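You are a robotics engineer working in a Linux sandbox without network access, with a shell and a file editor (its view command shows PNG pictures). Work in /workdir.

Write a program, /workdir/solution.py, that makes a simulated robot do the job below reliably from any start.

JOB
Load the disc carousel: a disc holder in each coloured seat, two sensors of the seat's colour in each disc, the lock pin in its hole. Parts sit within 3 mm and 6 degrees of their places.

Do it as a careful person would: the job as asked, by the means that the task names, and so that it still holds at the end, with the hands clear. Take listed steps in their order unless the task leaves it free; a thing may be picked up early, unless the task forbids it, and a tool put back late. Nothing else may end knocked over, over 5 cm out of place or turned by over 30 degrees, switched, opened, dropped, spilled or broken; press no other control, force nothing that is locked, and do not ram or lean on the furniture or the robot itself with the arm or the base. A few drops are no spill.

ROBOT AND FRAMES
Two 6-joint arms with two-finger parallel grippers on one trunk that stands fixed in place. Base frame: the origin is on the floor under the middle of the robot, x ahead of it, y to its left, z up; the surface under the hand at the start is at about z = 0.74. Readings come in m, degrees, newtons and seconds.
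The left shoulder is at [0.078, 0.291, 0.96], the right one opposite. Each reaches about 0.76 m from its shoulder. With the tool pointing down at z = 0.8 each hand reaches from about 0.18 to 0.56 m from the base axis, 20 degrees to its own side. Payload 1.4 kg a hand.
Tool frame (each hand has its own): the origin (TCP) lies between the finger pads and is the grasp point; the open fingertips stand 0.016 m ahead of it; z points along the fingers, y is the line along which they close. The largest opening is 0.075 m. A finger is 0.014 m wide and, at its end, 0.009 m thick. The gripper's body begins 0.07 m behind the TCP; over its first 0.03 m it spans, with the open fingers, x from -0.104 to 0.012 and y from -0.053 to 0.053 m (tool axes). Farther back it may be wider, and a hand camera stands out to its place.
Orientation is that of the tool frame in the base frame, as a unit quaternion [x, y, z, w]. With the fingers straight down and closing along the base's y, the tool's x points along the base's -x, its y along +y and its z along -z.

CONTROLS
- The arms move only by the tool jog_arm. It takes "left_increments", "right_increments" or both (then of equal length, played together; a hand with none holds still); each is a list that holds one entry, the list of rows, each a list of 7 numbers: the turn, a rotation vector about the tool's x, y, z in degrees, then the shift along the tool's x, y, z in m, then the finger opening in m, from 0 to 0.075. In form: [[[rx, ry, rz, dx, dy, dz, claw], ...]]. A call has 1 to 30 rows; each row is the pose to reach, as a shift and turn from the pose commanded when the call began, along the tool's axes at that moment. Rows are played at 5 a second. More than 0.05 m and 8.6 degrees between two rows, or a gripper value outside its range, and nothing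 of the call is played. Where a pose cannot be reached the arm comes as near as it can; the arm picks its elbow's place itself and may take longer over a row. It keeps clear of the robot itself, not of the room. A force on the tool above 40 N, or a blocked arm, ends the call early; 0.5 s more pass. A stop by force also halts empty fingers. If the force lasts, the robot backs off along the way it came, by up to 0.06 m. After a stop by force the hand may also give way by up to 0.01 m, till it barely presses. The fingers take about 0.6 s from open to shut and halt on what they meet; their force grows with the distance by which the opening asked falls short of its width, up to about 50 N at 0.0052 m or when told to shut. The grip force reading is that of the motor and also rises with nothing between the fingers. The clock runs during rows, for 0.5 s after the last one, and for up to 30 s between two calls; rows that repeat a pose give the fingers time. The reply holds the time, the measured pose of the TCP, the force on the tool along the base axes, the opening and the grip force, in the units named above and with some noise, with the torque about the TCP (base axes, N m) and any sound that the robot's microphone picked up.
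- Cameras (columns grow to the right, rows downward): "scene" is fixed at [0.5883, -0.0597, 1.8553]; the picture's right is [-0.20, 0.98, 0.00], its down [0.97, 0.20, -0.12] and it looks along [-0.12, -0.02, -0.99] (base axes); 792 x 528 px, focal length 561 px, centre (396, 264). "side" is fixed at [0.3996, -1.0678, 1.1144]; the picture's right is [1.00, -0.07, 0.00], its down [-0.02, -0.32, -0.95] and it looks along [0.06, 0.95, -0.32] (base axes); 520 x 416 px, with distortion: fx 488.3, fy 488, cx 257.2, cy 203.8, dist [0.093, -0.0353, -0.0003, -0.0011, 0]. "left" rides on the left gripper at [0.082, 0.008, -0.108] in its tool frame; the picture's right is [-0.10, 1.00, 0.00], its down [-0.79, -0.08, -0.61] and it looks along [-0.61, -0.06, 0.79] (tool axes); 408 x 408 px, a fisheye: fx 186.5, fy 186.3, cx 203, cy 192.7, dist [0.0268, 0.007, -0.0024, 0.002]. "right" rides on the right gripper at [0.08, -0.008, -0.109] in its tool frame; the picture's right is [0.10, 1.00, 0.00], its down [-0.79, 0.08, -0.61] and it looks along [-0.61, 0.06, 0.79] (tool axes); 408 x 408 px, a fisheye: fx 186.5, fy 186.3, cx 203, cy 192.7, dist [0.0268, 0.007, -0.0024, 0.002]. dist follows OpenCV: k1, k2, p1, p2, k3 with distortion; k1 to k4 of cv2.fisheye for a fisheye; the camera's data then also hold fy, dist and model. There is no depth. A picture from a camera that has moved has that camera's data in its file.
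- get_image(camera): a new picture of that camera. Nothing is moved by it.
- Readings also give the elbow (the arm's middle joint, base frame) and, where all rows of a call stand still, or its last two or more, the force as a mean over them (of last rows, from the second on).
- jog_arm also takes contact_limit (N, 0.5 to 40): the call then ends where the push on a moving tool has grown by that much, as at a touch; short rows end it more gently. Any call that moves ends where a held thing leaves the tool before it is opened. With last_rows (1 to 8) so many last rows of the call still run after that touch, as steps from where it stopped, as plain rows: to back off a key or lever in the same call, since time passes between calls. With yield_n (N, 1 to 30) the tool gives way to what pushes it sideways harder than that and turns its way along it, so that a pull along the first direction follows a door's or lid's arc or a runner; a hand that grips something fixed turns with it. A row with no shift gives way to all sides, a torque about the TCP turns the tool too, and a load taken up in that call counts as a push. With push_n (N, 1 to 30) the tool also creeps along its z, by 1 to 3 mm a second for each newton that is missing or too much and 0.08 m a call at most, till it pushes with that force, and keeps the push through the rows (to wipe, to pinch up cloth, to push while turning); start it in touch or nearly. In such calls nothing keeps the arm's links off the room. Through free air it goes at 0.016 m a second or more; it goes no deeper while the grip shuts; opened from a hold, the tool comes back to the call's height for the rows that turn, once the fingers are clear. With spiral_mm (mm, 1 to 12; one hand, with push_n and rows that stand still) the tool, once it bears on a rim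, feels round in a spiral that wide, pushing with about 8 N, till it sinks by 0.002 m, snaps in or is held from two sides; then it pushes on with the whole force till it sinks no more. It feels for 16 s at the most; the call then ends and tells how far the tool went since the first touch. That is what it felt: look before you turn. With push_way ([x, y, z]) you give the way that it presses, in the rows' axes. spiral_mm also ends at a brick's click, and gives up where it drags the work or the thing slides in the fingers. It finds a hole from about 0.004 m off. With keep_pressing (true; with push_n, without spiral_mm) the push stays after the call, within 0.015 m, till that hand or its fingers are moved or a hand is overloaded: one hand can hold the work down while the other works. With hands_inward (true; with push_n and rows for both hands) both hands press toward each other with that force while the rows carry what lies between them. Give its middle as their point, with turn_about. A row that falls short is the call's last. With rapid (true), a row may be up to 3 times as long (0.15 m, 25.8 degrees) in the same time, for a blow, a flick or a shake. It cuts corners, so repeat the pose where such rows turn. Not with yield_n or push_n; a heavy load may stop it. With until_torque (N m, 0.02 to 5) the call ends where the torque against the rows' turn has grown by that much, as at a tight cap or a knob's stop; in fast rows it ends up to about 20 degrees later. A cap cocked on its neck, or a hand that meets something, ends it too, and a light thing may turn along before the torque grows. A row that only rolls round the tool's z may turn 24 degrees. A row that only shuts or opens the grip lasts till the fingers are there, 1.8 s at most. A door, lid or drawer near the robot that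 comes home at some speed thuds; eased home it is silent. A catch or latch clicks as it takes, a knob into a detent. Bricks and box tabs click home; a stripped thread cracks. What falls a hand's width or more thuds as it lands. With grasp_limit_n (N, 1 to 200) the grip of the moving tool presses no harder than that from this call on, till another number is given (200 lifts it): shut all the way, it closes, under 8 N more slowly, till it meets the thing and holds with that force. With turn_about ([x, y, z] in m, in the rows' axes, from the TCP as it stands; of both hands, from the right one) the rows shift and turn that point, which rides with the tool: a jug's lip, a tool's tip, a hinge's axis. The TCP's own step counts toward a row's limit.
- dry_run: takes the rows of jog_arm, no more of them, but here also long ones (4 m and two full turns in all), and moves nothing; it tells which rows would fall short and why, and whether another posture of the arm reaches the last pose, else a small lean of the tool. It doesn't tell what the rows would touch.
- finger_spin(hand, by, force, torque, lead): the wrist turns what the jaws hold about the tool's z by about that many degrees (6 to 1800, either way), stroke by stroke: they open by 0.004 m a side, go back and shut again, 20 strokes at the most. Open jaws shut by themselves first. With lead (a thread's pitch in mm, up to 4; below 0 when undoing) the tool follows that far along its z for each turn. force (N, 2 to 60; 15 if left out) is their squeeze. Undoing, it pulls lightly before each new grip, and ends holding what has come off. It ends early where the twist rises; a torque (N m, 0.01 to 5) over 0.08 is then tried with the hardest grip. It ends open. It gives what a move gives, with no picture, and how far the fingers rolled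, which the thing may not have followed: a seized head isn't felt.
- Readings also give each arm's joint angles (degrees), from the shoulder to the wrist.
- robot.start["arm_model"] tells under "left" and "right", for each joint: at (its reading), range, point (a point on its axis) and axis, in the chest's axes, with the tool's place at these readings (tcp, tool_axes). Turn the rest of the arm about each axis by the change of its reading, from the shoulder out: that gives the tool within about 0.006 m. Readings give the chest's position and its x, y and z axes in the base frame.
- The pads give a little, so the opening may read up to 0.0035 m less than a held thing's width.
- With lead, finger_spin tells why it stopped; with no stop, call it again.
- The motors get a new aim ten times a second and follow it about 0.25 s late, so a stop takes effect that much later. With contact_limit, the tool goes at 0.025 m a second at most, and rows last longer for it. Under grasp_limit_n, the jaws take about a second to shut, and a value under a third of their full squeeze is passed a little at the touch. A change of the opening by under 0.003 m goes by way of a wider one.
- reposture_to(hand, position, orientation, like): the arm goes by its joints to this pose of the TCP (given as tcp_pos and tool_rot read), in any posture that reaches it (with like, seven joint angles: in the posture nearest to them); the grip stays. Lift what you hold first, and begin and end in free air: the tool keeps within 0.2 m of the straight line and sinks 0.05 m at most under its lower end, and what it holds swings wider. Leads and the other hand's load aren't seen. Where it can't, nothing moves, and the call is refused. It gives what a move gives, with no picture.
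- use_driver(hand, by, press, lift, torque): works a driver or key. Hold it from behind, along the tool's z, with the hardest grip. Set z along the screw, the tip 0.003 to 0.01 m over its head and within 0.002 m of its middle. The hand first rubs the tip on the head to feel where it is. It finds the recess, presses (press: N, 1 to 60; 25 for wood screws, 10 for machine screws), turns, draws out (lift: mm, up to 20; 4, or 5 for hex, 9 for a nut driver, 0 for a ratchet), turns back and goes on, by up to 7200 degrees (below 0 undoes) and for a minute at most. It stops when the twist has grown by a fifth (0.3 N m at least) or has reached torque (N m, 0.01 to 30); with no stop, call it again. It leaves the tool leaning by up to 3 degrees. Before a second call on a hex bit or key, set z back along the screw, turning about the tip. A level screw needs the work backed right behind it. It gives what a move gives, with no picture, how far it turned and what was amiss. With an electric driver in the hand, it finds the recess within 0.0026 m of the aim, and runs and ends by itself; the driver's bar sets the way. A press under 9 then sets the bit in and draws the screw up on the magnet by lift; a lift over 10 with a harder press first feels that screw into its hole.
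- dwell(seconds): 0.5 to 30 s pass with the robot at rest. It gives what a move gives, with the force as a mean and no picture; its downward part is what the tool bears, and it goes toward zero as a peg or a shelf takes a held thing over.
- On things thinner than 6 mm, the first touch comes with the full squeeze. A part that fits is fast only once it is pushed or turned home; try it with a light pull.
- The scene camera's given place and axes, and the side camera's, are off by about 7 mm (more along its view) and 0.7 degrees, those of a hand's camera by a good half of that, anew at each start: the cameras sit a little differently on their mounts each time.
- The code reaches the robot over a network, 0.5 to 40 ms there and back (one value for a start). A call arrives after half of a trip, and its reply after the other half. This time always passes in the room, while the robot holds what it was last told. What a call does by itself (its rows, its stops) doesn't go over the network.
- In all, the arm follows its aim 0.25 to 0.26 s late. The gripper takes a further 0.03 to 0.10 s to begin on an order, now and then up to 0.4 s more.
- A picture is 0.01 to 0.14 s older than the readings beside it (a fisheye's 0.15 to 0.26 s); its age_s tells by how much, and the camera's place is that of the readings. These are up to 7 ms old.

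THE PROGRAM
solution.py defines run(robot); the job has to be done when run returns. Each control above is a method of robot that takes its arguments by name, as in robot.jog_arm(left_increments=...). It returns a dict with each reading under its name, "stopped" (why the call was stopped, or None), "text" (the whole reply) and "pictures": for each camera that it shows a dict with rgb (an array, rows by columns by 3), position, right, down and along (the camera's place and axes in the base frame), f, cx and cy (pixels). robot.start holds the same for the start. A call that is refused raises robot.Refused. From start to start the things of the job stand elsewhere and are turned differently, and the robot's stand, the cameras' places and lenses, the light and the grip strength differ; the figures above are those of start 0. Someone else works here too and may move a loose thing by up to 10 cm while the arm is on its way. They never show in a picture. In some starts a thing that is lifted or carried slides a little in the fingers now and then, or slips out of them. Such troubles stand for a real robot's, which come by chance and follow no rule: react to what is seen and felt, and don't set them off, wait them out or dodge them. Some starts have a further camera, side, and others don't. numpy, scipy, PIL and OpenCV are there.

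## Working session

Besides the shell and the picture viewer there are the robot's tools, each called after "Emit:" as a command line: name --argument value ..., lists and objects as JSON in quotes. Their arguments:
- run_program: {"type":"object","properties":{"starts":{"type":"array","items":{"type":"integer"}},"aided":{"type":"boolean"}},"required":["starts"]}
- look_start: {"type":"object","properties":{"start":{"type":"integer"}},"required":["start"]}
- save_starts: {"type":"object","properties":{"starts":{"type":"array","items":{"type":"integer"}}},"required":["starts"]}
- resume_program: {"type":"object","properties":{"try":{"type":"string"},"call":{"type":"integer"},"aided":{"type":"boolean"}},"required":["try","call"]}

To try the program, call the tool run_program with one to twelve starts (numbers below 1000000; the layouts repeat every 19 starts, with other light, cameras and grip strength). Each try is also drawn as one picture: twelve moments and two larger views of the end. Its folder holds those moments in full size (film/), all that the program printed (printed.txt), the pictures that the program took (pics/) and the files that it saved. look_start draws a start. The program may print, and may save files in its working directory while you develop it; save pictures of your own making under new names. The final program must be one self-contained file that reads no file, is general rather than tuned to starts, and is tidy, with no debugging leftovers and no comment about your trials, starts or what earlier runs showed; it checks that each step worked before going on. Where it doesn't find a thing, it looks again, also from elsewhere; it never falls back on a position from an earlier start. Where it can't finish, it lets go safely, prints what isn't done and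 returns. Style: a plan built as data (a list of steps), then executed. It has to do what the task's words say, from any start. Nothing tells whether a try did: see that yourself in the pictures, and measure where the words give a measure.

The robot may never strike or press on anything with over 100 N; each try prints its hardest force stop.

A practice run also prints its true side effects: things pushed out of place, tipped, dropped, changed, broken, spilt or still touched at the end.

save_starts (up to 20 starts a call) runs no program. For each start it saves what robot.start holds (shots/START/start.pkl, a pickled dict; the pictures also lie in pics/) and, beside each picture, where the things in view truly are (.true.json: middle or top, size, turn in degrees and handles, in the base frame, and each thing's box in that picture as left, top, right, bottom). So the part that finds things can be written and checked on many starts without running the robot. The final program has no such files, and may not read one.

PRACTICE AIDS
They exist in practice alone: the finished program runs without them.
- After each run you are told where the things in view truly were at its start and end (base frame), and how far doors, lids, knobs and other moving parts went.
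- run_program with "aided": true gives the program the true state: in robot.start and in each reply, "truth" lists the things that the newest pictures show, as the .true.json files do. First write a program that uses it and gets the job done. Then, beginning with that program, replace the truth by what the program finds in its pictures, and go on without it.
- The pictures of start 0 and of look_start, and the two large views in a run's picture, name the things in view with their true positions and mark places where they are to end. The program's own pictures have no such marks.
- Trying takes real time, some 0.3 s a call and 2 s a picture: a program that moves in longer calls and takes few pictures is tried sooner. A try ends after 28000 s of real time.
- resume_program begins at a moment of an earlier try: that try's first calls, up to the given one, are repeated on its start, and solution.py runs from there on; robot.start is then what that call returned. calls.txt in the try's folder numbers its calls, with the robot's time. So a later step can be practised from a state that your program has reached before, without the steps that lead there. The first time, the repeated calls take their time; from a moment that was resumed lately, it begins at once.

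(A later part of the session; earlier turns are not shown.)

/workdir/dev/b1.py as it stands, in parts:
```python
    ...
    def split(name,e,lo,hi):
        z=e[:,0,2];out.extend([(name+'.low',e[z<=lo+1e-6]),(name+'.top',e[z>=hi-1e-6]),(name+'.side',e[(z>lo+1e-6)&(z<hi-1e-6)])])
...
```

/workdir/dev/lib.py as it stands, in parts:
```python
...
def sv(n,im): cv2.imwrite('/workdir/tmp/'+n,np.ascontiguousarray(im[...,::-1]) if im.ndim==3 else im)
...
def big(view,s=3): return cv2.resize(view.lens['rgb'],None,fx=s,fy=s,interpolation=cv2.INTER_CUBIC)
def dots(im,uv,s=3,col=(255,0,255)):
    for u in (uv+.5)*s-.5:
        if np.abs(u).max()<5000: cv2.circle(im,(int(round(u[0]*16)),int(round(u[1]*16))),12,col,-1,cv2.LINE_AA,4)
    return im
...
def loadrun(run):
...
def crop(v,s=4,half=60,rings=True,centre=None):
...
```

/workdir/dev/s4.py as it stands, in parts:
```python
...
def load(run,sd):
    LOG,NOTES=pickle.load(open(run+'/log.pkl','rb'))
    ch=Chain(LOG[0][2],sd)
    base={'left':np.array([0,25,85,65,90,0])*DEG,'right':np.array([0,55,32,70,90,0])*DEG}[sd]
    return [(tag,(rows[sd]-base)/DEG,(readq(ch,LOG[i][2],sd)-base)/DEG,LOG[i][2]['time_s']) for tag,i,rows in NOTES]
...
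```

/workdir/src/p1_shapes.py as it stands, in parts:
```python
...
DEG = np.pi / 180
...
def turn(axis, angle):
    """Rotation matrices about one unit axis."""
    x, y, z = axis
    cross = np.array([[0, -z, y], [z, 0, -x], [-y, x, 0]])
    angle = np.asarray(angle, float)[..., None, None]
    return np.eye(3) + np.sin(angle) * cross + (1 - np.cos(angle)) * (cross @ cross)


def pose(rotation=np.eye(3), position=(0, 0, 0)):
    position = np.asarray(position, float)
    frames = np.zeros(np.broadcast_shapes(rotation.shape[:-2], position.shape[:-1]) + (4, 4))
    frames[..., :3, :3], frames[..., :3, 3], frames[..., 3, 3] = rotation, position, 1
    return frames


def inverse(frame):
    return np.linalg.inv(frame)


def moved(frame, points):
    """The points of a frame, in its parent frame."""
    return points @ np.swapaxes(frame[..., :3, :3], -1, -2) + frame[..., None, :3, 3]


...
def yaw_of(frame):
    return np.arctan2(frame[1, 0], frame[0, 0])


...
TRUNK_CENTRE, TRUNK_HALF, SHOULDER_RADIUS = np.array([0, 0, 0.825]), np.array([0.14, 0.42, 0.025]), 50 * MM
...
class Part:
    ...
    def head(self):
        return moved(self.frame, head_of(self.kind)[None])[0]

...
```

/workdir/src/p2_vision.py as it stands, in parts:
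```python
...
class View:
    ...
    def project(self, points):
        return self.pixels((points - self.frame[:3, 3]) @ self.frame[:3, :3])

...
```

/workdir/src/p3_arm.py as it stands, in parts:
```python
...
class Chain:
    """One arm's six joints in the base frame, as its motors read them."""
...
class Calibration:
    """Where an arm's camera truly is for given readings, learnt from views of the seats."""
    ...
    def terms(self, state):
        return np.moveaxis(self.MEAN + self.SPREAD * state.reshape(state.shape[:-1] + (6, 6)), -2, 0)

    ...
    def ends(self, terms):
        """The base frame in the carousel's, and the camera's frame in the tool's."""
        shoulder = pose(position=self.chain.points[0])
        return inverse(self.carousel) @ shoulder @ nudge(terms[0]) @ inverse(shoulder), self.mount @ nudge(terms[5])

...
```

```bash
cd /workdir; sed -n 272,326p src/p3_arm.py; grep -n -E "TAKE|TROUBLE|HUNT|GAVE|STEP" runs/029_start42/log.txt | cut -c1-200 | sed -n 1,80p
```

```text
    def within_reach(self, tool, pull=0.0, margin=2 * DEG):
        """The frame itself or, tilted or drawn towards the shoulder, the nearest that can be reached."""
        outward = unit((tool[:3, 3] - self.shoulder) * (1, 1, 0))
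        tilts, pulls = [grid.ravel() for grid in np.meshgrid(np.arange(-24, 31) * DEG, np.linspace(0, pull, 21))]
        frames = pose(turn(np.cross(outward, Z), tilts) @ tool[:3, :3], tool[:3, 3] - pulls[:, None] * outward)
        lack = np.maximum(margin - self.reach(frames)[1], 0)
        return frames[np.argmin(np.abs(tilts) + 5 * pulls + 20 * lack)]

    def travel(self, goal):
        """Rise, swing over everything and come down to a frame."""
        def upright(frame):
            rise = max(CRUISE - frame[2, 3], 0)
            heights = np.linspace(0, rise, 1 + int(np.ceil(rise / (25 * MM))))[1:]
            return [frame] + [self.within_reach(lifted(frame, height), height / 3, 4 * DEG) for height in heights]

        up, down = self.reach(np.array(upright(self.tool)))[0], self.reach(np.array(upright(goal)))[0]
        count = int(np.abs(down[-1] - up[-1]).max() / (20 * DEG)) + 2
        over = []
        for joints in np.linspace(up[-1], down[-1], count + 1)[1:-1]:
            frame = self.model.camera(joints, np.zeros(6)) @ inverse(self.mount)
            frame = lifted(frame, max(CRUISE - frame[2, 3], 0))
            offset = (frame[:3, 3] - self.shoulder) * (1, 1, 0)
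            frame[:3, 3] -= unit(offset) * max(np.linalg.norm(offset) - SWING, 0)
            over.append(self.reach(self.within_reach(frame, 0.05, 4 * DEG))[0])
        self.parked = False
        self.follow([*up[1:], up[-1], *over, down[-1], *down[::-1]])
        self.rest()

    def station(self, position, turned=0.0, tilt=0.0):
        """A frame to look or wait from, near a position, turned from the shoulder's bearing."""
        offset = (position - self.shoulder)[:2]
        bearing, distance = np.arctan2(offset[1], offset[0]), np.linalg.norm(offset)
        place = self.shoulder[:2] + offset * np.clip(distance, 0.28, 0.58) / distance
        return self.within_reach(pose(pointing(bearing + turned, tilt), (*place, position[2])), 0.15, 4 * DEG)

    def park(self):
        if not self.parked:
            aside = self.model.carousel[:3, :3].T @ (0.12, 0.26 * self.outward, 0)
            self.travel(self.station(self.shoulder * (1, 1, 0) + aside + 0.23 * Z))
            self.parked = True

    def miss(self, goal, point=PAD):
        """How far a point of the tool is from where it is at a frame."""
        return (moved(self.tool, point[None]) - moved(goal, point[None]))[0]

    def inch(self, steps, rows=1):
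        """Turn joints by small steps: a short lead breaks their friction, then all are left at ease."""
        start, way = self.joints, np.sign(steps)
        end = start + steps + self.model.play * (way - self.slack) * np.abs(way)
        lead = way * self.breakaway[(way > 0).astype(int), range(6)]
        self.send([*(np.linspace(start, end, rows + 1)[1:] + lead), end + lead, end])
        return (end - self.joints) * way

    def slopes(self, goal, point):
        """How far a point of the tool and its axes are from a goal, and how each joint changes that."""
13:  58 STEP disc holder in the purple seat loose [('ora', 0.96), ('red', 0.94), ('red', 0.87), ('pur', 0.89), ('gre', 0.79), ('yel', 0.84), ('blu', 0.86), ('pur', 0.94), ('blu', 0.84), ('bla', 0.85),
14:  58  TAKE right bla[17.9 261.8 10.8]-156/0.85  tilt 0 w [58.0] pad [0.0 0.0 18.0] skew [0. 0.] cost 3.8 last True
45:  90 STEP disc holder in the red seat loose 15
46:  92  TAKE left bla[111.6 313.7 10.8]1/0.76  tilt 0 w [58.0] pad [0.0 0.0 18.0] skew [0. 0.] cost 3.9 last True
77: 127 STEP disc holder in the yellow seat loose 14
78: 127  TAKE left bla[-125.3 429.1 10.8]-117/0.59  tilt 0 w [58.0] pad [0.0 0.0 18.0] skew [0. 0.] cost 3.8 last True
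109: 156 STEP disc holder in the green seat loose 13
110: 159  TAKE right bla[148.6 209.8 10.8]143/0.74  tilt 28 w [58.0] pad [0.0 0.0 23.2] skew [0. 0.] cost 5.4 last True
142: 189 STEP disc holder in the blue seat loose 12
143: 189  TAKE right bla[156.5 60.2 10.8]-17/0.82  tilt 16 w [58.0] pad [0.0 0.0 22.6] skew [0. 0.] cost 6.0 last True
190: 229 STEP green sensor in the inner slot loose 11
191: 229  TAKE right gre[-122.5 -433.8 29.0]15/0.79  tilt 0 w [10.6] pad [0.0 0.0 26.0] skew [0. 0.] cost 0.4 last True
227: 259 STEP green sensor in the outer slot loose 10
228: 259  TAKE right gre[80.1 -283.6 29.0]11/0.74  tilt 8 w [10.6] pad [0.0 0.0 26.9] skew [0. 0.] cost 4.7 last False
259: 288  TAKE right gre[-90.6 197.1 28.9]45/0.00  tilt 16 w [25.1] pad [0.0 0.0 33.6] skew [0. 0.] cost 2.5 last True
294: 320 STEP blue sensor in the inner slot loose 9
295: 320  TAKE right blu[66.4 -340.3 29.0]139/0.84  tilt 0 w [10.6] pad [0.0 0.0 26.0] skew [0. 0.] cost 0.4 last True
330: 352 STEP blue sensor in the outer slot loose 8
331: 352  TAKE right blu[-127.4 -112.9 29.0]14/0.86  tilt -16 w [10.6] pad [0.0 0.0 27.6] skew [0. 0.] cost 3.6 last False
359: 381  TAKE right blu[-90.2 194.6 29.0]89/0.00  tilt 0 w [25.1] pad [0.0 0.0 32.0] skew [0. 0.] cost 1.0 last True
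392: 410 STEP purple sensor in the inner slot loose 7
393: 410  TAKE right pur[64.0 -427.7 29.0]163/0.89  tilt 0 w [10.6] pad [0.0 0.0 26.0] skew [0. 0.] cost 0.4 last True
428: 439 STEP purple sensor in the outer slot loose 6
429: 439  TAKE right pur[96.7 -130.3 29.0]119/0.94  tilt 0 w [25.1] pad [0.0 0.0 32.0] skew [0. 0.] cost 1.0 last True
465: 469 STEP red sensor in the inner slot loose 5
466: 469  TAKE right red[157.1 -203.4 29.0]143/0.93  tilt 0 w [10.6] pad [0.0 0.0 26.0] skew [0. 0.] cost 0.5 last True
502: 501 STEP red sensor in the outer slot loose 4
503: 501  TAKE right red[132.0 -307.4 29.0]26/0.85  tilt 8 w [25.1] pad [0.0 0.0 32.9] skew [0. 0.] cost 1.1 last True
536: 532 STEP yellow sensor in the inner slot loose 3
537: 532  TAKE right yel[-171.8 -287.3 29.0]145/0.92  tilt 0 w [25.1] pad [0.0 0.0 32.0] skew [0. 0.] cost 1.0 last True
548: 542 TROUBLE the part isn't where it was
553: 554  HUNT [-171.6 -286.3 41.4] ['yellow'] found ['yel[-171.5 -287.2 29.0]144/0.94']
554: 554  TAKE right yel[-171.5 -287.2 29.0]144/0.94  tilt 0 w [25.1] pad [0.0 0.0 32.0] skew [0. 0.] cost 1.0 last True
565: 564 TROUBLE the part isn't where it was
570: 576  HUNT [-171.6 -286.1 41.1] ['yellow'] found ['yel[-171.6 -287.3 29.0]-35/0.92']
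571: 576  TAKE right yel[-171.6 -287.3 29.0]-35/0.92  tilt 0 w [25.1] pad [0.0 0.0 32.0] skew [0. 0.] cost 1.0 last True
582: 586 TROUBLE the part isn't where it was
587: 598  HUNT [-171.5 -286.0 42.1] ['yellow'] found ['yel[-171.7 -287.3 29.0]-35/0.93']
588: 598  TAKE right yel[-171.7 -287.3 29.0]-35/0.93  tilt 0 w [25.1] pad [0.0 0.0 32.0] skew [0. 0.] cost 1.0 last True
599: 608 TROUBLE the part isn't where it was
604: 620  HUNT [-172.1 -287.7 42.0] ['yellow'] found ['yel[-171.5 -287.3 29.0]-35/0.93']
605: 620  TAKE right yel[-171.5 -287.3 29.0]-35/0.93  tilt 0 w [25.1] pad [0.0 0.0 32.0] skew [0. 0.] cost 1.0 last True
616: 630 TROUBLE the part isn't where it was
621: 642  HUNT [-171.5 -287.3 41.2] ['yellow'] found ['yel[-171.7 -287.4 29.0]-35/0.93']
622: 642  TAKE right yel[-171.7 -287.4 29.0]-35/0.93  tilt 0 w [25.1] pad [0.0 0.0 32.0] skew [0. 0.] cost 1.0 last True
633: 652 TROUBLE the part isn't where it was
638: 664  HUNT [-171.8 -286.5 41.3] ['yellow'] found ['yel[-171.7 -287.2 29.0]-36/0.93']
639: 664  TAKE right yel[-171.7 -287.2 29.0]-36/0.93  tilt 0 w [25.1] pad [0.0 0.0 32.0] skew [0. 0.] cost 1.0 last True
650: 675 TROUBLE the part isn't where it was
655: 687  HUNT [-170.5 -287.6 40.8] ['yellow'] found ['yel[-171.5 -287.2 29.0]145/0.93']
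656: 687  TAKE right yel[-171.5 -287.2 29.0]145/0.93  tilt 0 w [25.1] pad [0.0 0.0 32.0] skew [0. 0.] cost 1.0 last True
667: 698 TROUBLE the part isn't where it was
672: 710  HUNT [-171.1 -286.9 42.7] ['yellow'] found ['yel[-171.8 -287.5 29.0]-35/0.93']
673: 710  TAKE right yel[-171.8 -287.5 29.0]-35/0.93  tilt 0 w [25.1] pad [0.0 0.0 32.0] skew [0. 0.] cost 1.0 last True
684: 720 TROUBLE the part isn't where it was
689: 732  HUNT [-170.7 -286.6 41.5] ['yellow'] found ['yel[-171.6 -287.2 29.0]-35/0.94']
690: 732  TAKE right yel[-171.6 -287.2 29.0]-35/0.94  tilt 0 w [25.1] pad [0.0 0.0 32.0] skew [0. 0.] cost 1.0 last True
701: 743 TROUBLE the part isn't where it was
706: 755  HUNT [-170.6 -287.7 42.1] ['yellow'] found ['yel[-171.6 -287.3 29.0]145/0.94']
707: 755  TAKE right yel[-171.6 -287.3 29.0]145/0.94  tilt 0 w [25.1] pad [0.0 0.0 32.0] skew [0. 0.] cost 1.0 last True
718: 766 TROUBLE the part isn't where it was
723: 778  HUNT [-171.5 -286.7 42.6] ['yellow'] found ['yel[-171.7 -287.0 29.0]145/0.93']
724: 778  TAKE right yel[-171.7 -287.0 29.0]145/0.93  tilt 0 w [25.1] pad [0.0 0.0 32.0] skew [0. 0.] cost 1.0 last True
735: 788 TROUBLE the part isn't where it was
740: 800  HUNT [-171.4 -286.3 42.2] ['yellow'] found ['yel[-171.5 -287.3 29.0]-35/0.92']
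741: 800 GAVE UP ['ora[156.3 -99.5 33.8]0/0.98', 'yel[-164.1 11.8 29.0]11/0.95', 'yel[-171.5 -287.3 29.0]-35/0.92']
742: 800 STEP yellow sensor in the outer slot loose 3
743: 800  TAKE right yel[-171.5 -287.3 29.0]-35/0.92  tilt 0 w [25.1] pad [0.0 0.0 32.0] skew [0. 0.] cost 1.0 last True
754: 812 TROUBLE the part isn't where it was
759: 824  HUNT [-171.7 -286.8 41.2] ['yellow'] found ['yel[-171.7 -287.4 29.0]-35/0.93']
760: 824  TAKE right yel[-171.7 -287.4 29.0]-35/0.93  tilt 0 w [25.1] pad [0.0 0.0 32.0] skew [0. 0.] cost 1.0 last True
771: 834 TROUBLE the part isn't where it was
776: 846  HUNT [-171.8 -287.0 40.6] ['yellow'] found ['yel[-171.6 -287.4 29.0]145/0.93']
777: 846  TAKE right yel[-171.6 -287.4 29.0]145/0.93  tilt 0 w [25.1] pad [0.0 0.0 32.0] skew [0. 0.] cost 1.0 last True
788: 856 TROUBLE the part isn't where it was
793: 868  HUNT [-172.1 -286.7 41.6] ['yellow'] found ['yel[-171.6 -287.3 29.0]-35/0.94']
794: 868  TAKE right yel[-171.6 -287.3 29.0]-35/0.94  tilt 0 w [25.1] pad [0.0 0.0 32.0] skew [0. 0.] cost 1.0 last True
805: 878 TROUBLE the part isn't where it was
810: 890  HUNT [-171.2 -287.2 41.0] ['yellow'] found ['yel[-171.6 -287.4 29.0]-35/0.93']
811: 890  TAKE right yel[-171.6 -287.4 29.0]-35/0.93  tilt 0 w [25.1] pad [0.0 0.0 32.0] skew [0. 0.] cost 1.0 last True
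```

```bash
cd /workdir; sed -n 536,570p runs/029_start42/log.txt | cut -c1-220; cat dev/v.py; for s in 37 27 25; do echo == $s; grep -m1 -B14 "isn't where it was" runs/029_start$s/log.txt | cut -c1-200; done
```

```text
 532 STEP yellow sensor in the inner slot loose 3
 532  TAKE right yel[-171.8 -287.3 29.0]145/0.92  tilt 0 w [25.1] pad [0.0 0.0 32.0] skew [0. 0.] cost 1.0 last True
 536   look r True 33 0.97 tip moved [-0.2 0.3 -0.0] q [-45, 9, 132, 40, 90, -10]
 536     refit yellow 58/58 [-0.0 -0.0 0.0][0.0 0.0 0.0] at [-171.4 -287.6 0.0] 145.4
 537   line z [64.0] miss [0.7 0.4 -0.7] F [-1.5, -0.7, 2.8]
 539   look r False 21 0.88 tip moved [-0.2 -0.0 0.1] q [-45, 14, 134, 33, 90, -9]
 539     refit yellow 55/58 [0.0 -0.7 0.0][0.0 0.0 -0.1] at [-170.9 -287.0 0.0] 145.2
 539   settle True 0 [0.1 -0.1 -0.7] -> [0.1 -0.1 -0.7][0.2 0.1 0.0]
 540   line z [42.0] miss [-0.7 0.8 -0.6] F [0.2, -0.3, 1.8]
 540   settle True 0 [-0.6 0.7 -0.6] -> [-0.6 0.7 -0.6][0.2 0.1 0.1]
 542   look r False 9 0.82 tip moved [0.0 -0.0 0.0] q [-45, 18, 136, 27, 90, -9]
 542     refit yellow 5/58 [-0.0 0.0 0.0][0.0 0.0 -0.0] at [-170.9 -287.0 0.0] 145.2
 542 TROUBLE the part isn't where it was
 546   look r False 13 1.0 tip moved [0.0 -0.0 0.0] q [-49, 19, 101, 61, 90, 4]
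 550   look r True 40 1.03 tip moved [0.1 0.1 0.1] q [-61, 15, 105, 60, 90, -34]
 554   look r False 24 1.0 tip moved [0.0 -0.2 -0.2] q [-36, 17, 103, 60, 89, 42]
 554  RECOGNISE yellow sensor in the inner slot False [0.0 0.0 0.0][0.0 0.0 0.0] 0 0
 554  HUNT [-171.6 -286.3 41.4] ['yellow'] found ['yel[-171.5 -287.2 29.0]144/0.94']
 554  TAKE right yel[-171.5 -287.2 29.0]144/0.94  tilt 0 w [25.1] pad [0.0 0.0 32.0] skew [0. 0.] cost 1.0 last True
 558   look r True 32 0.94 tip moved [0.0 0.4 -0.0] q [-45, 9, 132, 40, 90, -9]
 558     refit yellow 58/58 [-0.1 0.4 0.0][0.0 0.0 1.0] at [-171.6 -287.6 0.0] 145.3
 559   line z [64.0] miss [0.6 1.0 -0.4] F [-1.0, 0.4, 2.5]
 561   look r False 25 1.0 tip moved [-0.1 -0.2 0.1] q [-45, 14, 134, 33, 90, -10]
 561     refit yellow 56/58 [-0.2 -0.9 0.1][0.0 0.0 0.1] at [-170.9 -286.9 0.1] 145.4
 561   settle True 0 [-0.1 0.1 -0.4] -> [-0.1 0.1 -0.4][0.5 0.1 -0.1]
 562   line z [42.1] miss [-0.7 0.8 -1.1] F [-0.5, -1.3, 1.5]
 562   settle True 0 [-0.6 0.7 -1.0] -> [-0.6 0.7 -1.0][0.1 0.3 0.1]
 564   look r False 12 1.0 tip moved [-0.1 0.1 0.0] q [-44, 18, 136, 27, 90, -9]
 564     refit yellow 6/58 [-0.0 0.0 0.0][0.0 0.0 0.0] at [-170.9 -286.9 0.1] 145.4
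 564 TROUBLE the part isn't where it was
 568   look r False 14 1.0 tip moved [0.0 0.0 -0.0] q [-48, 18, 102, 61, 90, 4]
 572   look r True 41 1.02 tip moved [0.1 0.2 0.1] q [-61, 15, 105, 60, 91, -35]
 576   look r False 23 1.0 tip moved [0.0 -0.3 -0.2] q [-35, 17, 103, 60, 89, 43]
 576  RECOGNISE yellow sensor in the inner slot False [0.0 0.0 0.0][0.0 0.0 0.0] 0 0
 576  HUNT [-171.6 -286.1 41.1] ['yellow'] found ['yel[-171.6 -287.3 29.0]-35/0.92']
from lib import *
# v.py RUN scale half idx...
LOG,NOTES,V=loadrun(sys.argv[1]);s,half=int(sys.argv[2]),int(sys.argv[3])
ims=[]
for i in map(int,sys.argv[4:]):
    a,b=crop(V[i],s,half);b=b.copy();cv2.putText(b,str(i),(3,14),0,0.5,(255,255,0),1);ims.append(b)
n=min(len(ims),max(1,1600//(2*half*s)));ims+=[ims[0]*0]*(-len(ims)%n)
sv('a.png',np.vstack([np.hstack(ims[i:i+n]) for i in range(0,len(ims),n)]))
== 37
 269     refit black 90/116 [-0.2 0.3 0.0][0.0 0.0 0.2] at [-74.1 -54.4 46.0] -143.2
 269   sits black off [-0.1 0.4 -0.0][0.0 0.0 0.8]
 269 STEP green sensor in the inner slot loose 11
 269  TAKE right gre[-163.2 -256.1 29.0]102/0.88  tilt 0 w [10.6] pad [0.0 0.0 26.0] skew [0. 0.] cost 0.5 last True
 273   look r True 85 0.92 tip moved [-0.6 0.7 0.0] q [-19, -1, 144, 37, 90, -32]
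 273     refit green 58/58 [0.0 0.0 -0.0][0.0 0.0 -0.2] at [-161.9 -254.9 -0.0] 100.5
 274   line z [58.0] miss [1.1 0.7 0.7] F [-0.8, -1.7, 2.2]
 276   look r True 79 0.9 tip moved [-0.7 0.1 0.1] q [-19, 5, 146, 28, 89, -29]
 276     refit green 36/58 [0.0 0.4 -0.0][0.0 0.0 -0.7] at [-162.2 -254.9 -0.0] 99.7
 276   settle True 0 [0.9 0.8 0.8] -> [0.9 0.8 0.8][0.2 0.2 0.7]
 277   line z [36.0] miss [-0.6 0.5 0.0] F [-0.5, 0.8, 0.4]
 277   settle True 0 [-0.6 0.5 0.1] -> [-0.6 0.5 0.1][-0.0 0.2 -0.2]
 279   look r True 72 0.92 tip moved [-0.6 0.4 0.1] q [-19, 10, 148, 21, 90, -28]
 279     refit green 0/58 [0.0 -0.0 0.0][0.0 0.0 0.0] at [-162.2 -254.9 -0.0] 99.7
 279 TROUBLE the part isn't where it was
== 27
  14   look l True 405 0.96 tip moved [5.3 8.7 0.4] q [58, 48, 49, 78, 94, 61]
  18   look l True 461 1.0 tip moved [0.1 -4.3 1.6] q [50, 29, 84, 34, 89, -1]
  22   look l True 350 0.96 tip moved [3.4 2.5 0.2] q [43, 35, 73, 68, 86, -68]
  26   look l True 331 0.89 tip moved [-0.4 -1.1 1.1] q [19, 39, 67, 71, 76, -87]
  30   look l True 472 0.92 tip moved [-1.0 -1.1 -0.5] q [3, 10, 100, 68, 90, -2]
  36   look r True 450 0.99 tip moved [-7.2 1.5 -4.0] q [35, 11, 98, 70, 90, -1]
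  40   look r True 402 1.0 tip moved [2.3 -4.7 -2.1] q [44, 22, 92, 65, 95, 61]
  44   look r True 461 1.0 tip moved [5.4 -1.3 0.1] q [34, 12, 109, 31, 90, 1]
  48   look r True 362 0.99 tip moved [-0.1 0.3 0.6] q [25, 20, 95, 65, 86, -64]
  52   look r True 347 0.95 tip moved [0.5 1.5 0.4] q [1, 37, 70, 74, 76, -82]
  56   look r True 232 1.0 tip moved [-0.1 0.4 0.2] q [-28, 16, 93, 74, 91, 6]
  58  TAKE right red[-181.2 -38.4 29.0]31/0.86 ROUGH tilt 8 w [24.0] pad [0.0 0.0 33.9] skew [0. 0.] cost -96.2 last False
  62   look r True 111 0.82 tip moved [-0.9 -0.9 -0.8] q [49, 5, 135, 37, 96, 50]
  62     refit red 0/58 [0.0 0.0 0.0][0.0 0.0 -0.0] at [-181.2 -38.4 0.0] 31.0
  62 TROUBLE the part isn't where it was
== 25
 145   settle True 2 [-0.5 1.3 4.5] -> [-0.3 -0.9 3.6][-0.2 0.5 0.6]
 146   dip [7.0] moved [-1.3 2.6 -8.9] F [0.7, -0.2, -1.2]
 147   press [4.7 0.0] moved [0.1 -0.2 -1.0] F [-1.3, -0.5, 3.7]
 149   look l True 220 0.94 tip moved [0.2 0.2 0.4] q [60, 38, 91, 47, 90, -66]
 149     refit black 72/82 [-0.0 -0.4 0.5][-0.2 0.0 -0.1] at [-74.8 54.8 46.6] 144.4
 150   grip [59.3 59.2] 0.0
 151   line z [108.0] miss [-0.9 2.4 -2.2] F [-0.9, -1.2, -1.6]
 153   look l True 288 0.86 tip moved [0.0 -0.5 -0.0] q [60, 35, 88, 54, 90, -66]
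 153     refit black 91/93 [0.2 0.5 0.0][0.0 0.0 -0.2] at [-75.3 54.5 46.0] 144.2
 153   sits black off [0.9 0.2 0.0][0.0 0.0 0.2]
 153   rise [-0.3]
 153 STEP disc holder in the green seat loose 13
 153  TAKE left bla[28.0 228.5 10.8]-104/0.82  tilt 0 w [58.0] pad [0.0 0.0 18.0] skew [0. 0.] cost 3.8 last True
 158   look l False 22 1.1 tip moved [0.1 0.1 0.4] q [16, 29, 107, 41, 91, 93]
 158 TROUBLE the part isn't where it was
```

```bash
cd /workdir; export OMP_NUM_THREADS=1 OPENBLAS_NUM_THREADS=1; rm -f tmp/a.png; cat > dev/v2.py <<'E'
from lib import *
# v2.py scale half RUN:idx ...
s,half=int(sys.argv[1]),int(sys.argv[2]);ims=[];C={}
for a in sys.argv[3:]:
    r,i=a.split(':');i=int(i)
    if r not in C: C[r]=loadrun(r)[2]
    v=C[r][i]
    centre=None
    if v.refits and half<200: centre=v.project(Part(v.refits[-1][0],v.refits[-1][1]['frame']).head[None])[0]
    for b in crop(v,s,half,centre=centre):
        b=b.copy();cv2.putText(b,a,(3,14),0,0.5,(255,255,0),1);ims.append(b)
n=min(len(ims),max(2,1700//(2*half*s)//2*2));ims+=[ims[0]*0]*(-len(ims)%n)
sv('a.png',np.vstack([np.hstack(ims[i:i+n]) for i in range(0,len(ims),n)]))
E
python3 dev/v2.py 3 66 029_42:539 029_42:542 029_37:276 029_37:279 029_27:62 029_37:273
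```

```text
(no output)
```

View /workdir/tmp/a.png

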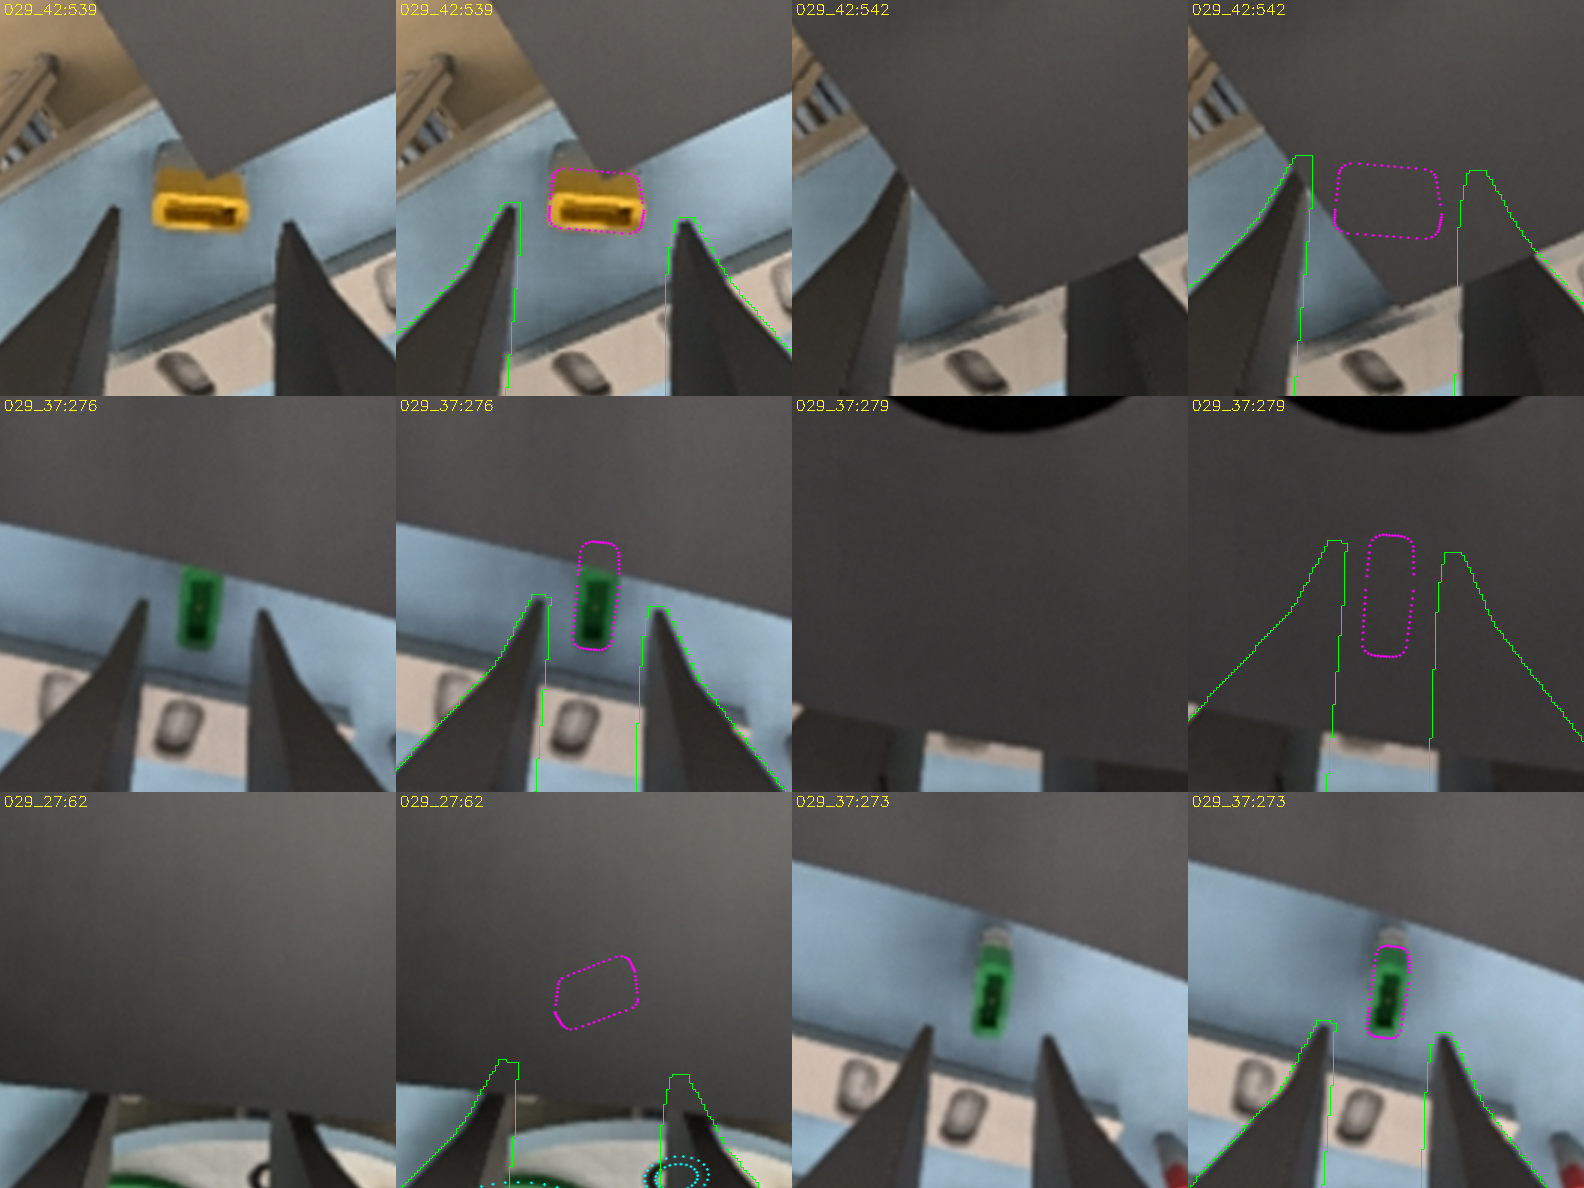

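```bash
cd /workdir; export OMP_NUM_THREADS=1 OPENBLAS_NUM_THREADS=1; rm -f tmp/a.png; cat > dev/t13.py <<'E'
from lib import *
ims=[];C={}
def boxedges(lo,hi,n=80):
    pts=[]
    c=[lo,hi]
    for ax in range(3):
        o=[a for a in range(3) if a!=ax]
        for i in (0,1):
            for j in (0,1):
                p=np.zeros((n,3));p[:,ax]=np.linspace(lo[ax],hi[ax],n);p[:,o[0]]=c[i][o[0]];p[:,o[1]]=c[j][o[1]];pts.append(p)
    return np.vstack(pts)
for a in sys.argv[1:]:
    r,i=a.split(':');i=int(i)
    if r not in C: C[r]=loadrun(r)
    LOG,NOTES,V=C[r];v=V[i]
    car=[d['carousel'] for k,_,_,d in NOTES if k=='take'][0]
    im=big(v,1.3)
    pts=moved(inverse(car),boxedges(TRUNK_CENTRE-TRUNK_HALF,TRUNK_CENTRE+TRUNK_HALF,300))
    cam=(pts-v.frame[:3,3])@v.frame[:3,:3]
    dots(im,v.project(pts[cam[:,2]>0]),1.3)
    print(a,'eye base',moved(car,v.frame[None,:3,3])[0],'car',car[:3,3],yaw_of(car)/DEG,'told eye',v.lens['position'])
    cv2.putText(im,a,(3,14),0,0.5,(255,255,0),1);ims.append(im)
sv('a.png',np.vstack([np.hstack(ims[i:i+3]) for i in range(0,len(ims),3)]))
E
python3 dev/t13.py 029_42:536 029_42:539 029_42:542 029_37:276 029_37:279 029_27:62
```

```text
029_42:536 eye base [ 0.1118 -0.4224  0.9346] car [ 0.3541 -0.1713  0.74  ] -0.4578740548731638 told eye [ 0.1384 -0.42    0.9398]
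029_42:539 eye base [ 0.1137 -0.4213  0.906 ] car [ 0.3541 -0.1713  0.74  ] -0.4578740548731638 told eye [ 0.1403 -0.4187  0.9117]
029_42:542 eye base [ 0.113  -0.4205  0.8842] car [ 0.3541 -0.1713  0.74  ] -0.4578740548731638 told eye [ 0.1391 -0.4181  0.8897]
029_37:276 eye base [ 0.1256 -0.387   0.9005] car [ 0.3685 -0.1181  0.74  ] -1.0441352462454074 told eye [ 0.1414 -0.3975  0.9046]
029_37:279 eye base [ 0.1237 -0.3853  0.8781] car [ 0.3685 -0.1181  0.74  ] -1.0441352462454074 told eye [ 0.1394 -0.3958  0.8824]
029_27:62 eye base [ 0.0958 -0.1248  0.9199] car [ 0.3691 -0.0792  0.74  ] -0.4903795393561942 told eye [ 0.1077 -0.1168  0.9293]
```

View /workdir/tmp/a.png

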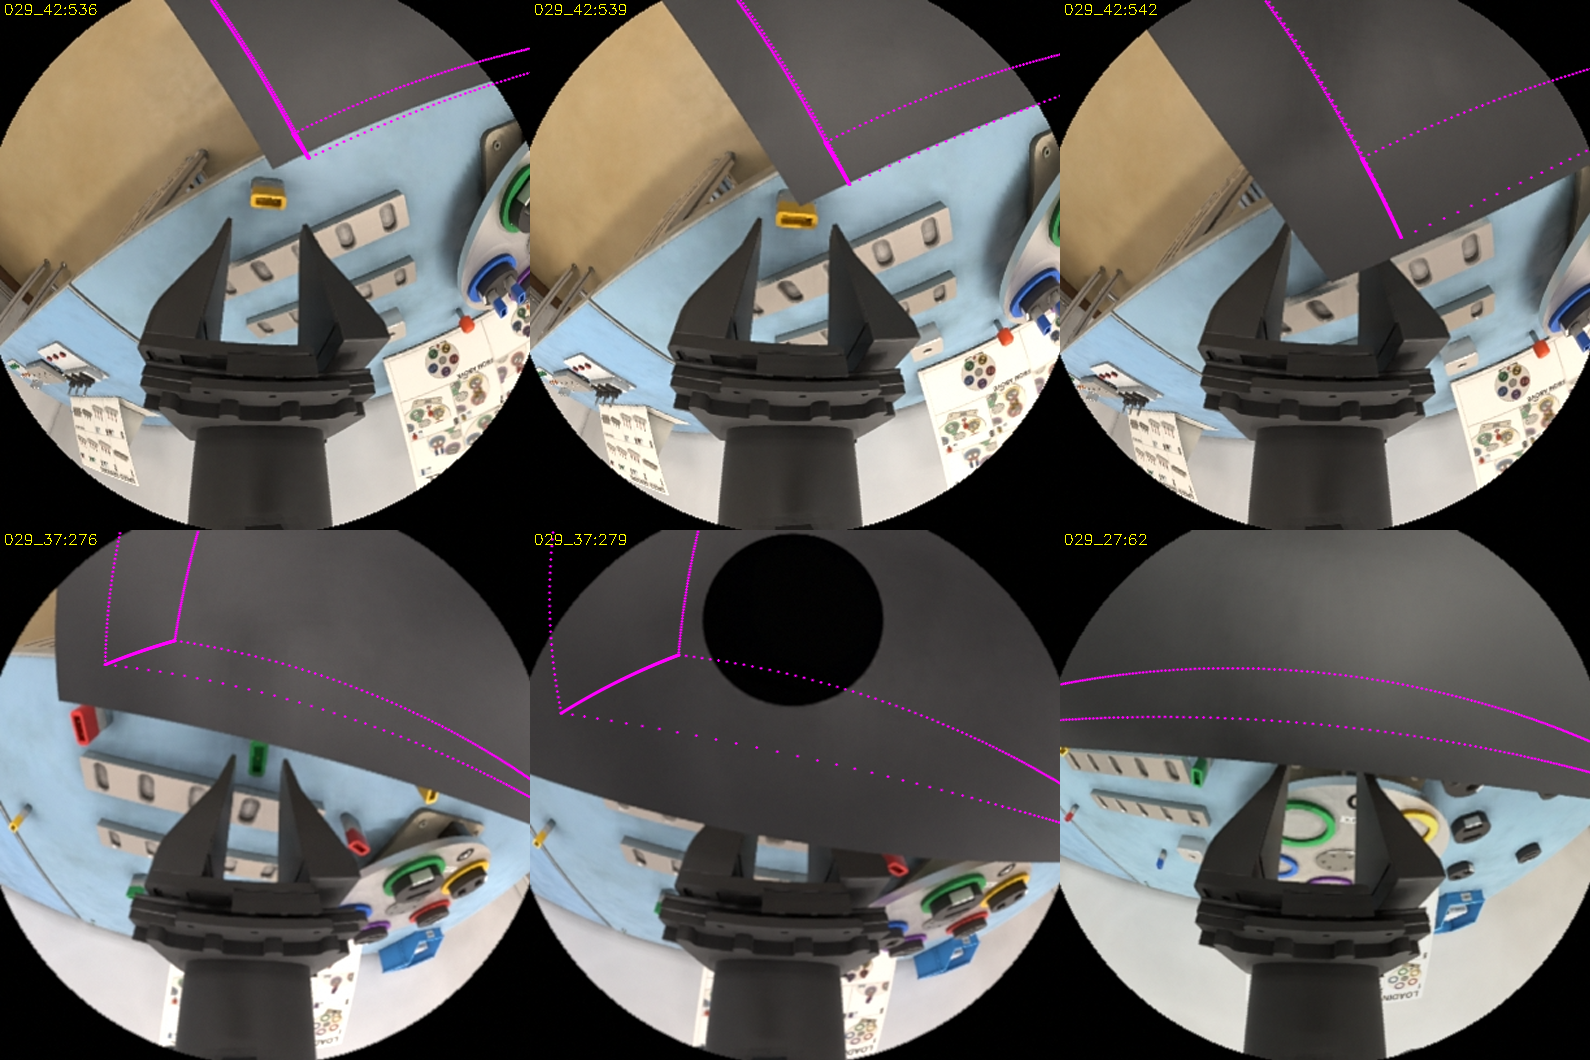

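```bash
cd /workdir; grep -n -E "TAKE|TROUBLE|HUNT|GAVE|STEP|DOWN|TEXT" runs/029_start34/log.txt | cut -c1-250 | sed -n 1,50p
```

```text
13:  58  TAKE right yel[-148.5 43.5 29.0]64/0.77  tilt 41 w [10.6] pad [0.0 7.0 35.3] skew [12.  0.] cost -73.1 last False
29:  74  DOWN yel[-120.0 240.0 29.0]0/0.00 tilt 41
43:  89 STEP disc holder in the purple seat loose [('ora', 0.85), ('pur', 0.84), ('blu', 0.74), ('pur', 0.78), ('yel', 0.89), ('red', 0.84), ('gre', 0.74), ('red', 0.77), ('bla', 0.71), ('blu', 0.79), ('bla', 0.9), ('bla', 0.76), ('bla', 0.87), ('bla
44:  89  TAKE right bla[-67.6 167.3 10.8]-50/0.74  tilt 8 w [58.0] pad [0.0 0.0 21.9] skew [0. 0.] cost 4.4 last True
46:  93 TROUBLE the part isn't where it was
51: 108  HUNT [-67.0 165.8 83.4] ['black'] found ['bla[3.9 -7.9 41.0]-17/0.83']
52: 110  TAKE right bla[3.9 -7.9 41.0]-17/0.83 ROUGH tilt -3 w [58.0] pad [-5.9 13.8 22.6] skew [0. 0.] cost 25.1 last False
63: 128 TROUBLE the hand doesn't get down to the part
64: 128  TAKE right bla[3.9 -7.9 41.0]-17/0.83 ROUGH tilt 3 w [58.0] pad [-5.9 13.8 22.6] skew [0. 0.] cost 27.4 last False
77: 149 TROUBLE the fingers missed the part
81: 161  HUNT [-16.3 2.7 76.1] ['black'] found ['bla[14.2 1.2 10.1]-142/0.59']
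82: 161  TAKE right bla[50.3 221.2 10.8]-16/0.91  tilt 22 w [58.0] pad [0.0 0.0 22.9] skew [0. 0.] cost 4.8 last True
97: 182 TEXT {'stopped': 'stopped in row 1 (right hand): the held thing left the tool; the commanded pose is now the measured one', 'stopped in row 1 (right hand)': 'the held thing left the tool; the commanded pose is now the measured one'}
98: 183 TROUBLE the right arm was stopped: stopped in row 1 (right hand): the held thing left the tool; the commanded pose is now the measured one
103: 198  HUNT [46.5 216.3 66.7] ['black'] found ['bla[48.1 218.2 10.8]-15/0.79']
104: 200  TAKE right bla[48.1 218.2 10.8]-15/0.79  tilt 22 w [58.0] pad [0.0 0.0 22.9] skew [0. 0.] cost 4.8 last True
138: 231 STEP disc holder in the red seat loose 15
139: 233  TAKE left bla[18.4 387.0 10.8]-10/0.90  tilt 0 w [58.0] pad [0.0 0.0 18.0] skew [0. 0.] cost 3.8 last True
170: 261 STEP disc holder in the yellow seat loose 14
171: 261  TAKE left bla[188.3 281.1 10.8]116/0.71  tilt 0 w [58.0] pad [0.0 0.0 18.0] skew [0. 0.] cost 3.9 last True
202: 291 STEP disc holder in the green seat loose 13
203: 294  TAKE right bla[149.0 79.2 10.8]-126/0.76  tilt 16 w [58.0] pad [0.0 0.0 22.6] skew [0. 0.] cost 6.1 last True
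239: 334 STEP disc holder in the blue seat loose 12
240: 334 GAVE UP ['ora[120.7 -116.1 33.8]0/0.93', 'pur[77.3 -334.9 29.0]12/0.84', 'blu[157.9 -355.3 29.0]60/0.74', 'pur[224.4 -234.7 29.0]99/0.78', 'yel[139.9 -398.0 29.0]53/0.89', 'red[-154.5 -261.4 29.0]69/0.84', 'gre[113.1 -287.7 29.0]111/0.74', '
256: 354  HUNT [14.2 1.2 10.1] ['black'] found ['bla[-11.7 -184.1 40.1]45/0.56']
257: 354 STEP disc holder in the blue seat loose 12
258: 354  TAKE right bla[-11.7 -184.1 40.1]45/0.56  tilt -1 w [58.0] pad [0.0 0.0 21.0] skew [0. 0.] cost 4.0 last True
261: 358 TROUBLE the part isn't where it was
266: 370  HUNT [-13.9 -183.3 109.7] ['black'] found ['bla[-2.6 -360.3 1.6]-28/0.65']
267: 370  TAKE right bla[-2.6 -360.3 1.6]-28/0.65  tilt 21 w [54.3] pad [-1.9 0.0 22.6] skew [0. 0.] cost 9.7 last True
270: 374 TROUBLE the part isn't where it was
275: 386  HUNT [-4.3 -365.5 72.4] ['black'] found []
279: 401  HUNT [-120.0 0.0 0.0] ['black'] found []
283: 413  HUNT [140.0 0.0 0.0] ['black'] found ['bla[-1.4 -11.1 71.4]-10/0.63']
284: 413  TAKE right bla[-1.4 -11.1 71.4]-10/0.63  tilt -3 w [58.0] pad [0.0 0.0 18.0] skew [0. 0.] cost 3.8 last True
287: 417 TROUBLE the part isn't where it was
292: 429  HUNT [0.9 -9.3 139.8] ['black'] found []
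296: 444  HUNT [-120.0 0.0 0.0] ['black'] found []
300: 456  HUNT [140.0 0.0 0.0] ['black'] found ['bla[3.4 -8.1 68.8]-138/0.63']
301: 456  TAKE right bla[3.4 -8.1 68.8]-138/0.63  tilt -6 w [58.0] pad [0.0 0.0 18.0] skew [0. 0.] cost 3.8 last True
304: 460 TROUBLE the part isn't where it was
309: 472  HUNT [4.9 -5.5 135.8] ['black'] found []
313: 487  HUNT [-120.0 0.0 0.0] ['black'] found []
317: 499  HUNT [140.0 0.0 0.0] ['black'] found ['bla[-1.8 -10.9 71.5]-13/0.64']
318: 499  TAKE right bla[-1.8 -10.9 71.5]-13/0.64  tilt -3 w [58.0] pad [0.0 0.0 18.0] skew [0. 0.] cost 3.8 last True
321: 503 TROUBLE the part isn't where it was
326: 515  HUNT [-1.6 -9.3 138.8] ['black'] found []
330: 530  HUNT [-120.0 0.0 0.0] ['black'] found []
334: 542  HUNT [140.0 0.0 0.0] ['black'] found ['bla[5.0 -6.1 63.2]-13/0.58']
335: 542  TAKE right bla[5.0 -6.1 63.2]-13/0.58  tilt 9 w [58.0] pad [0.0 0.0 18.0] skew [0. 0.] cost 3.8 last True
```

```bash
cd /workdir; export OMP_NUM_THREADS=1 OPENBLAS_NUM_THREADS=1; cat > dev/t14.py <<'E'
from lib import *
for r in sorted(glob.glob('/workdir/runs/029_*')):
    LOG,NOTES=pickle.load(open(r+'/log.pkl','rb'))
    car=[d['carousel'] for k,_,_,d in NOTES if k=='take'][0]
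    true=np.array([round((car[0,3]-0.33)/0.05)*0.05+0.33,round((car[1,3]+0.17)/0.05)*0.05-0.17])
    out=[]
    for which in (5,-1):
        sh=[];bs=[]
        for side in ('left','right'):
            ch=Chain(LOG[0][2],side);st=[d['state'] for k,_,s,d in NOTES if k=='look' and s==side][which]
            m=Calibration(ch,np.eye(4),car);b=m.ends(m.terms(st))[0]
            sh.append(moved(b,ch.points[:1])[0]);bs.append(ch.points[0])
        d=sh[0]-sh[1];yaw=-np.arctan2(d[0],d[1])
        B=pose(turn(Z,yaw),np.mean(sh,0)-turn(Z,yaw)@np.mean(bs,0))
        out.append((np.r_[inverse(B)[:2,3]-true,inverse(B)[2,3]-0.74]*1000).round(1).tolist()+[round(yaw/DEG,1),round((np.linalg.norm(d)-np.linalg.norm(bs[0]-bs[1]))*1000,1)])
    print(r[-7:],true,'scene',((car[:2,3]-true)*1000).round(1),round(yaw_of(car)/DEG,1),*out)
E
python3 dev/t14.py
```

```text
start25 [ 0.38 -0.07] scene [ 8.9 13.9] 0.2 [1.8, 12.9, 1.5, np.float64(-2.4), np.float64(4.4)] [2.4, 13.5, 2.1, np.float64(-2.5), np.float64(5.4)]
start26 [ 0.38 -0.17] scene [-17.1   1. ] 0.2 [2.9, 5.4, 2.5, np.float64(-0.7), np.float64(-1.9)] [3.7, 6.0, 3.1, np.float64(-0.8), np.float64(-1.8)]
start27 [ 0.38 -0.07] scene [-10.9  -9.2] -0.5 [0.9, 7.5, 3.3, np.float64(-1.6), np.float64(-0.9)] [0.4, 9.2, 2.8, np.float64(-1.9), np.float64(-0.8)]
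start28 [ 0.48 -0.02] scene [8.  0.1] -0.0 [5.6, 15.0, 4.6, np.float64(-1.8), np.float64(2.9)] [4.9, 15.3, 1.0, np.float64(-1.9), np.float64(5.0)]
start30 [0.43 0.03] scene [  0.1 -12.7] -0.7 [-2.9, 7.1, 0.9, np.float64(-0.9), np.float64(-5.2)] [-3.7, 6.6, 2.9, np.float64(-0.9), np.float64(-4.3)]
start31 [ 0.48 -0.02] scene [ 8.  -6.2] -0.4 [8.5, 3.2, 1.7, np.float64(-0.0), np.float64(-0.3)] [7.2, 4.3, 2.5, np.float64(-0.3), np.float64(2.5)]
start34 [ 0.38 -0.12] scene [-1.   9.4] -0.1 [-4.1, 4.0, 2.2, np.float64(-1.0), np.float64(-0.7)] [-4.6, 4.9, 3.5, np.float64(-1.2), np.float64(-1.5)]
start35 [ 0.33 -0.12] scene [-3.3  2.7] 0.3 [-15.1, 0.8, 3.3, np.float64(-0.2), np.float64(-1.1)] [-14.7, 2.6, 3.0, np.float64(-0.5), np.float64(-0.2)]
start36 [ 0.38 -0.12] scene [-5.  -4.8] -0.1 [4.3, -4.1, 1.1, np.float64(0.3), np.float64(-1.1)] [4.3, -3.0, 1.0, np.float64(0.2), np.float64(0.1)]
start37 [ 0.38 -0.12] scene [-11.5   1.9] -1.0 [-2.5, -2.5, 0.2, np.float64(0.3), np.float64(-0.0)] [-2.4, -2.5, 2.1, np.float64(0.4), np.float64(-0.9)]
start42 [ 0.33 -0.17] scene [24.1 -1.3] -0.5 [46.7, 5.7, 0.5, np.float64(-1.1), np.float64(-0.8)] [47.1, 7.2, 2.5, np.float64(-1.3), np.float64(-2.4)]
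start48 [ 0.38 -0.07] scene [  4.6 -10.6] -0.4 [-10.4, 1.0, 1.8, np.float64(-0.3), np.float64(-0.8)] [-10.1, 2.2, 5.4, np.float64(-0.4), np.float64(-0.8)]
```

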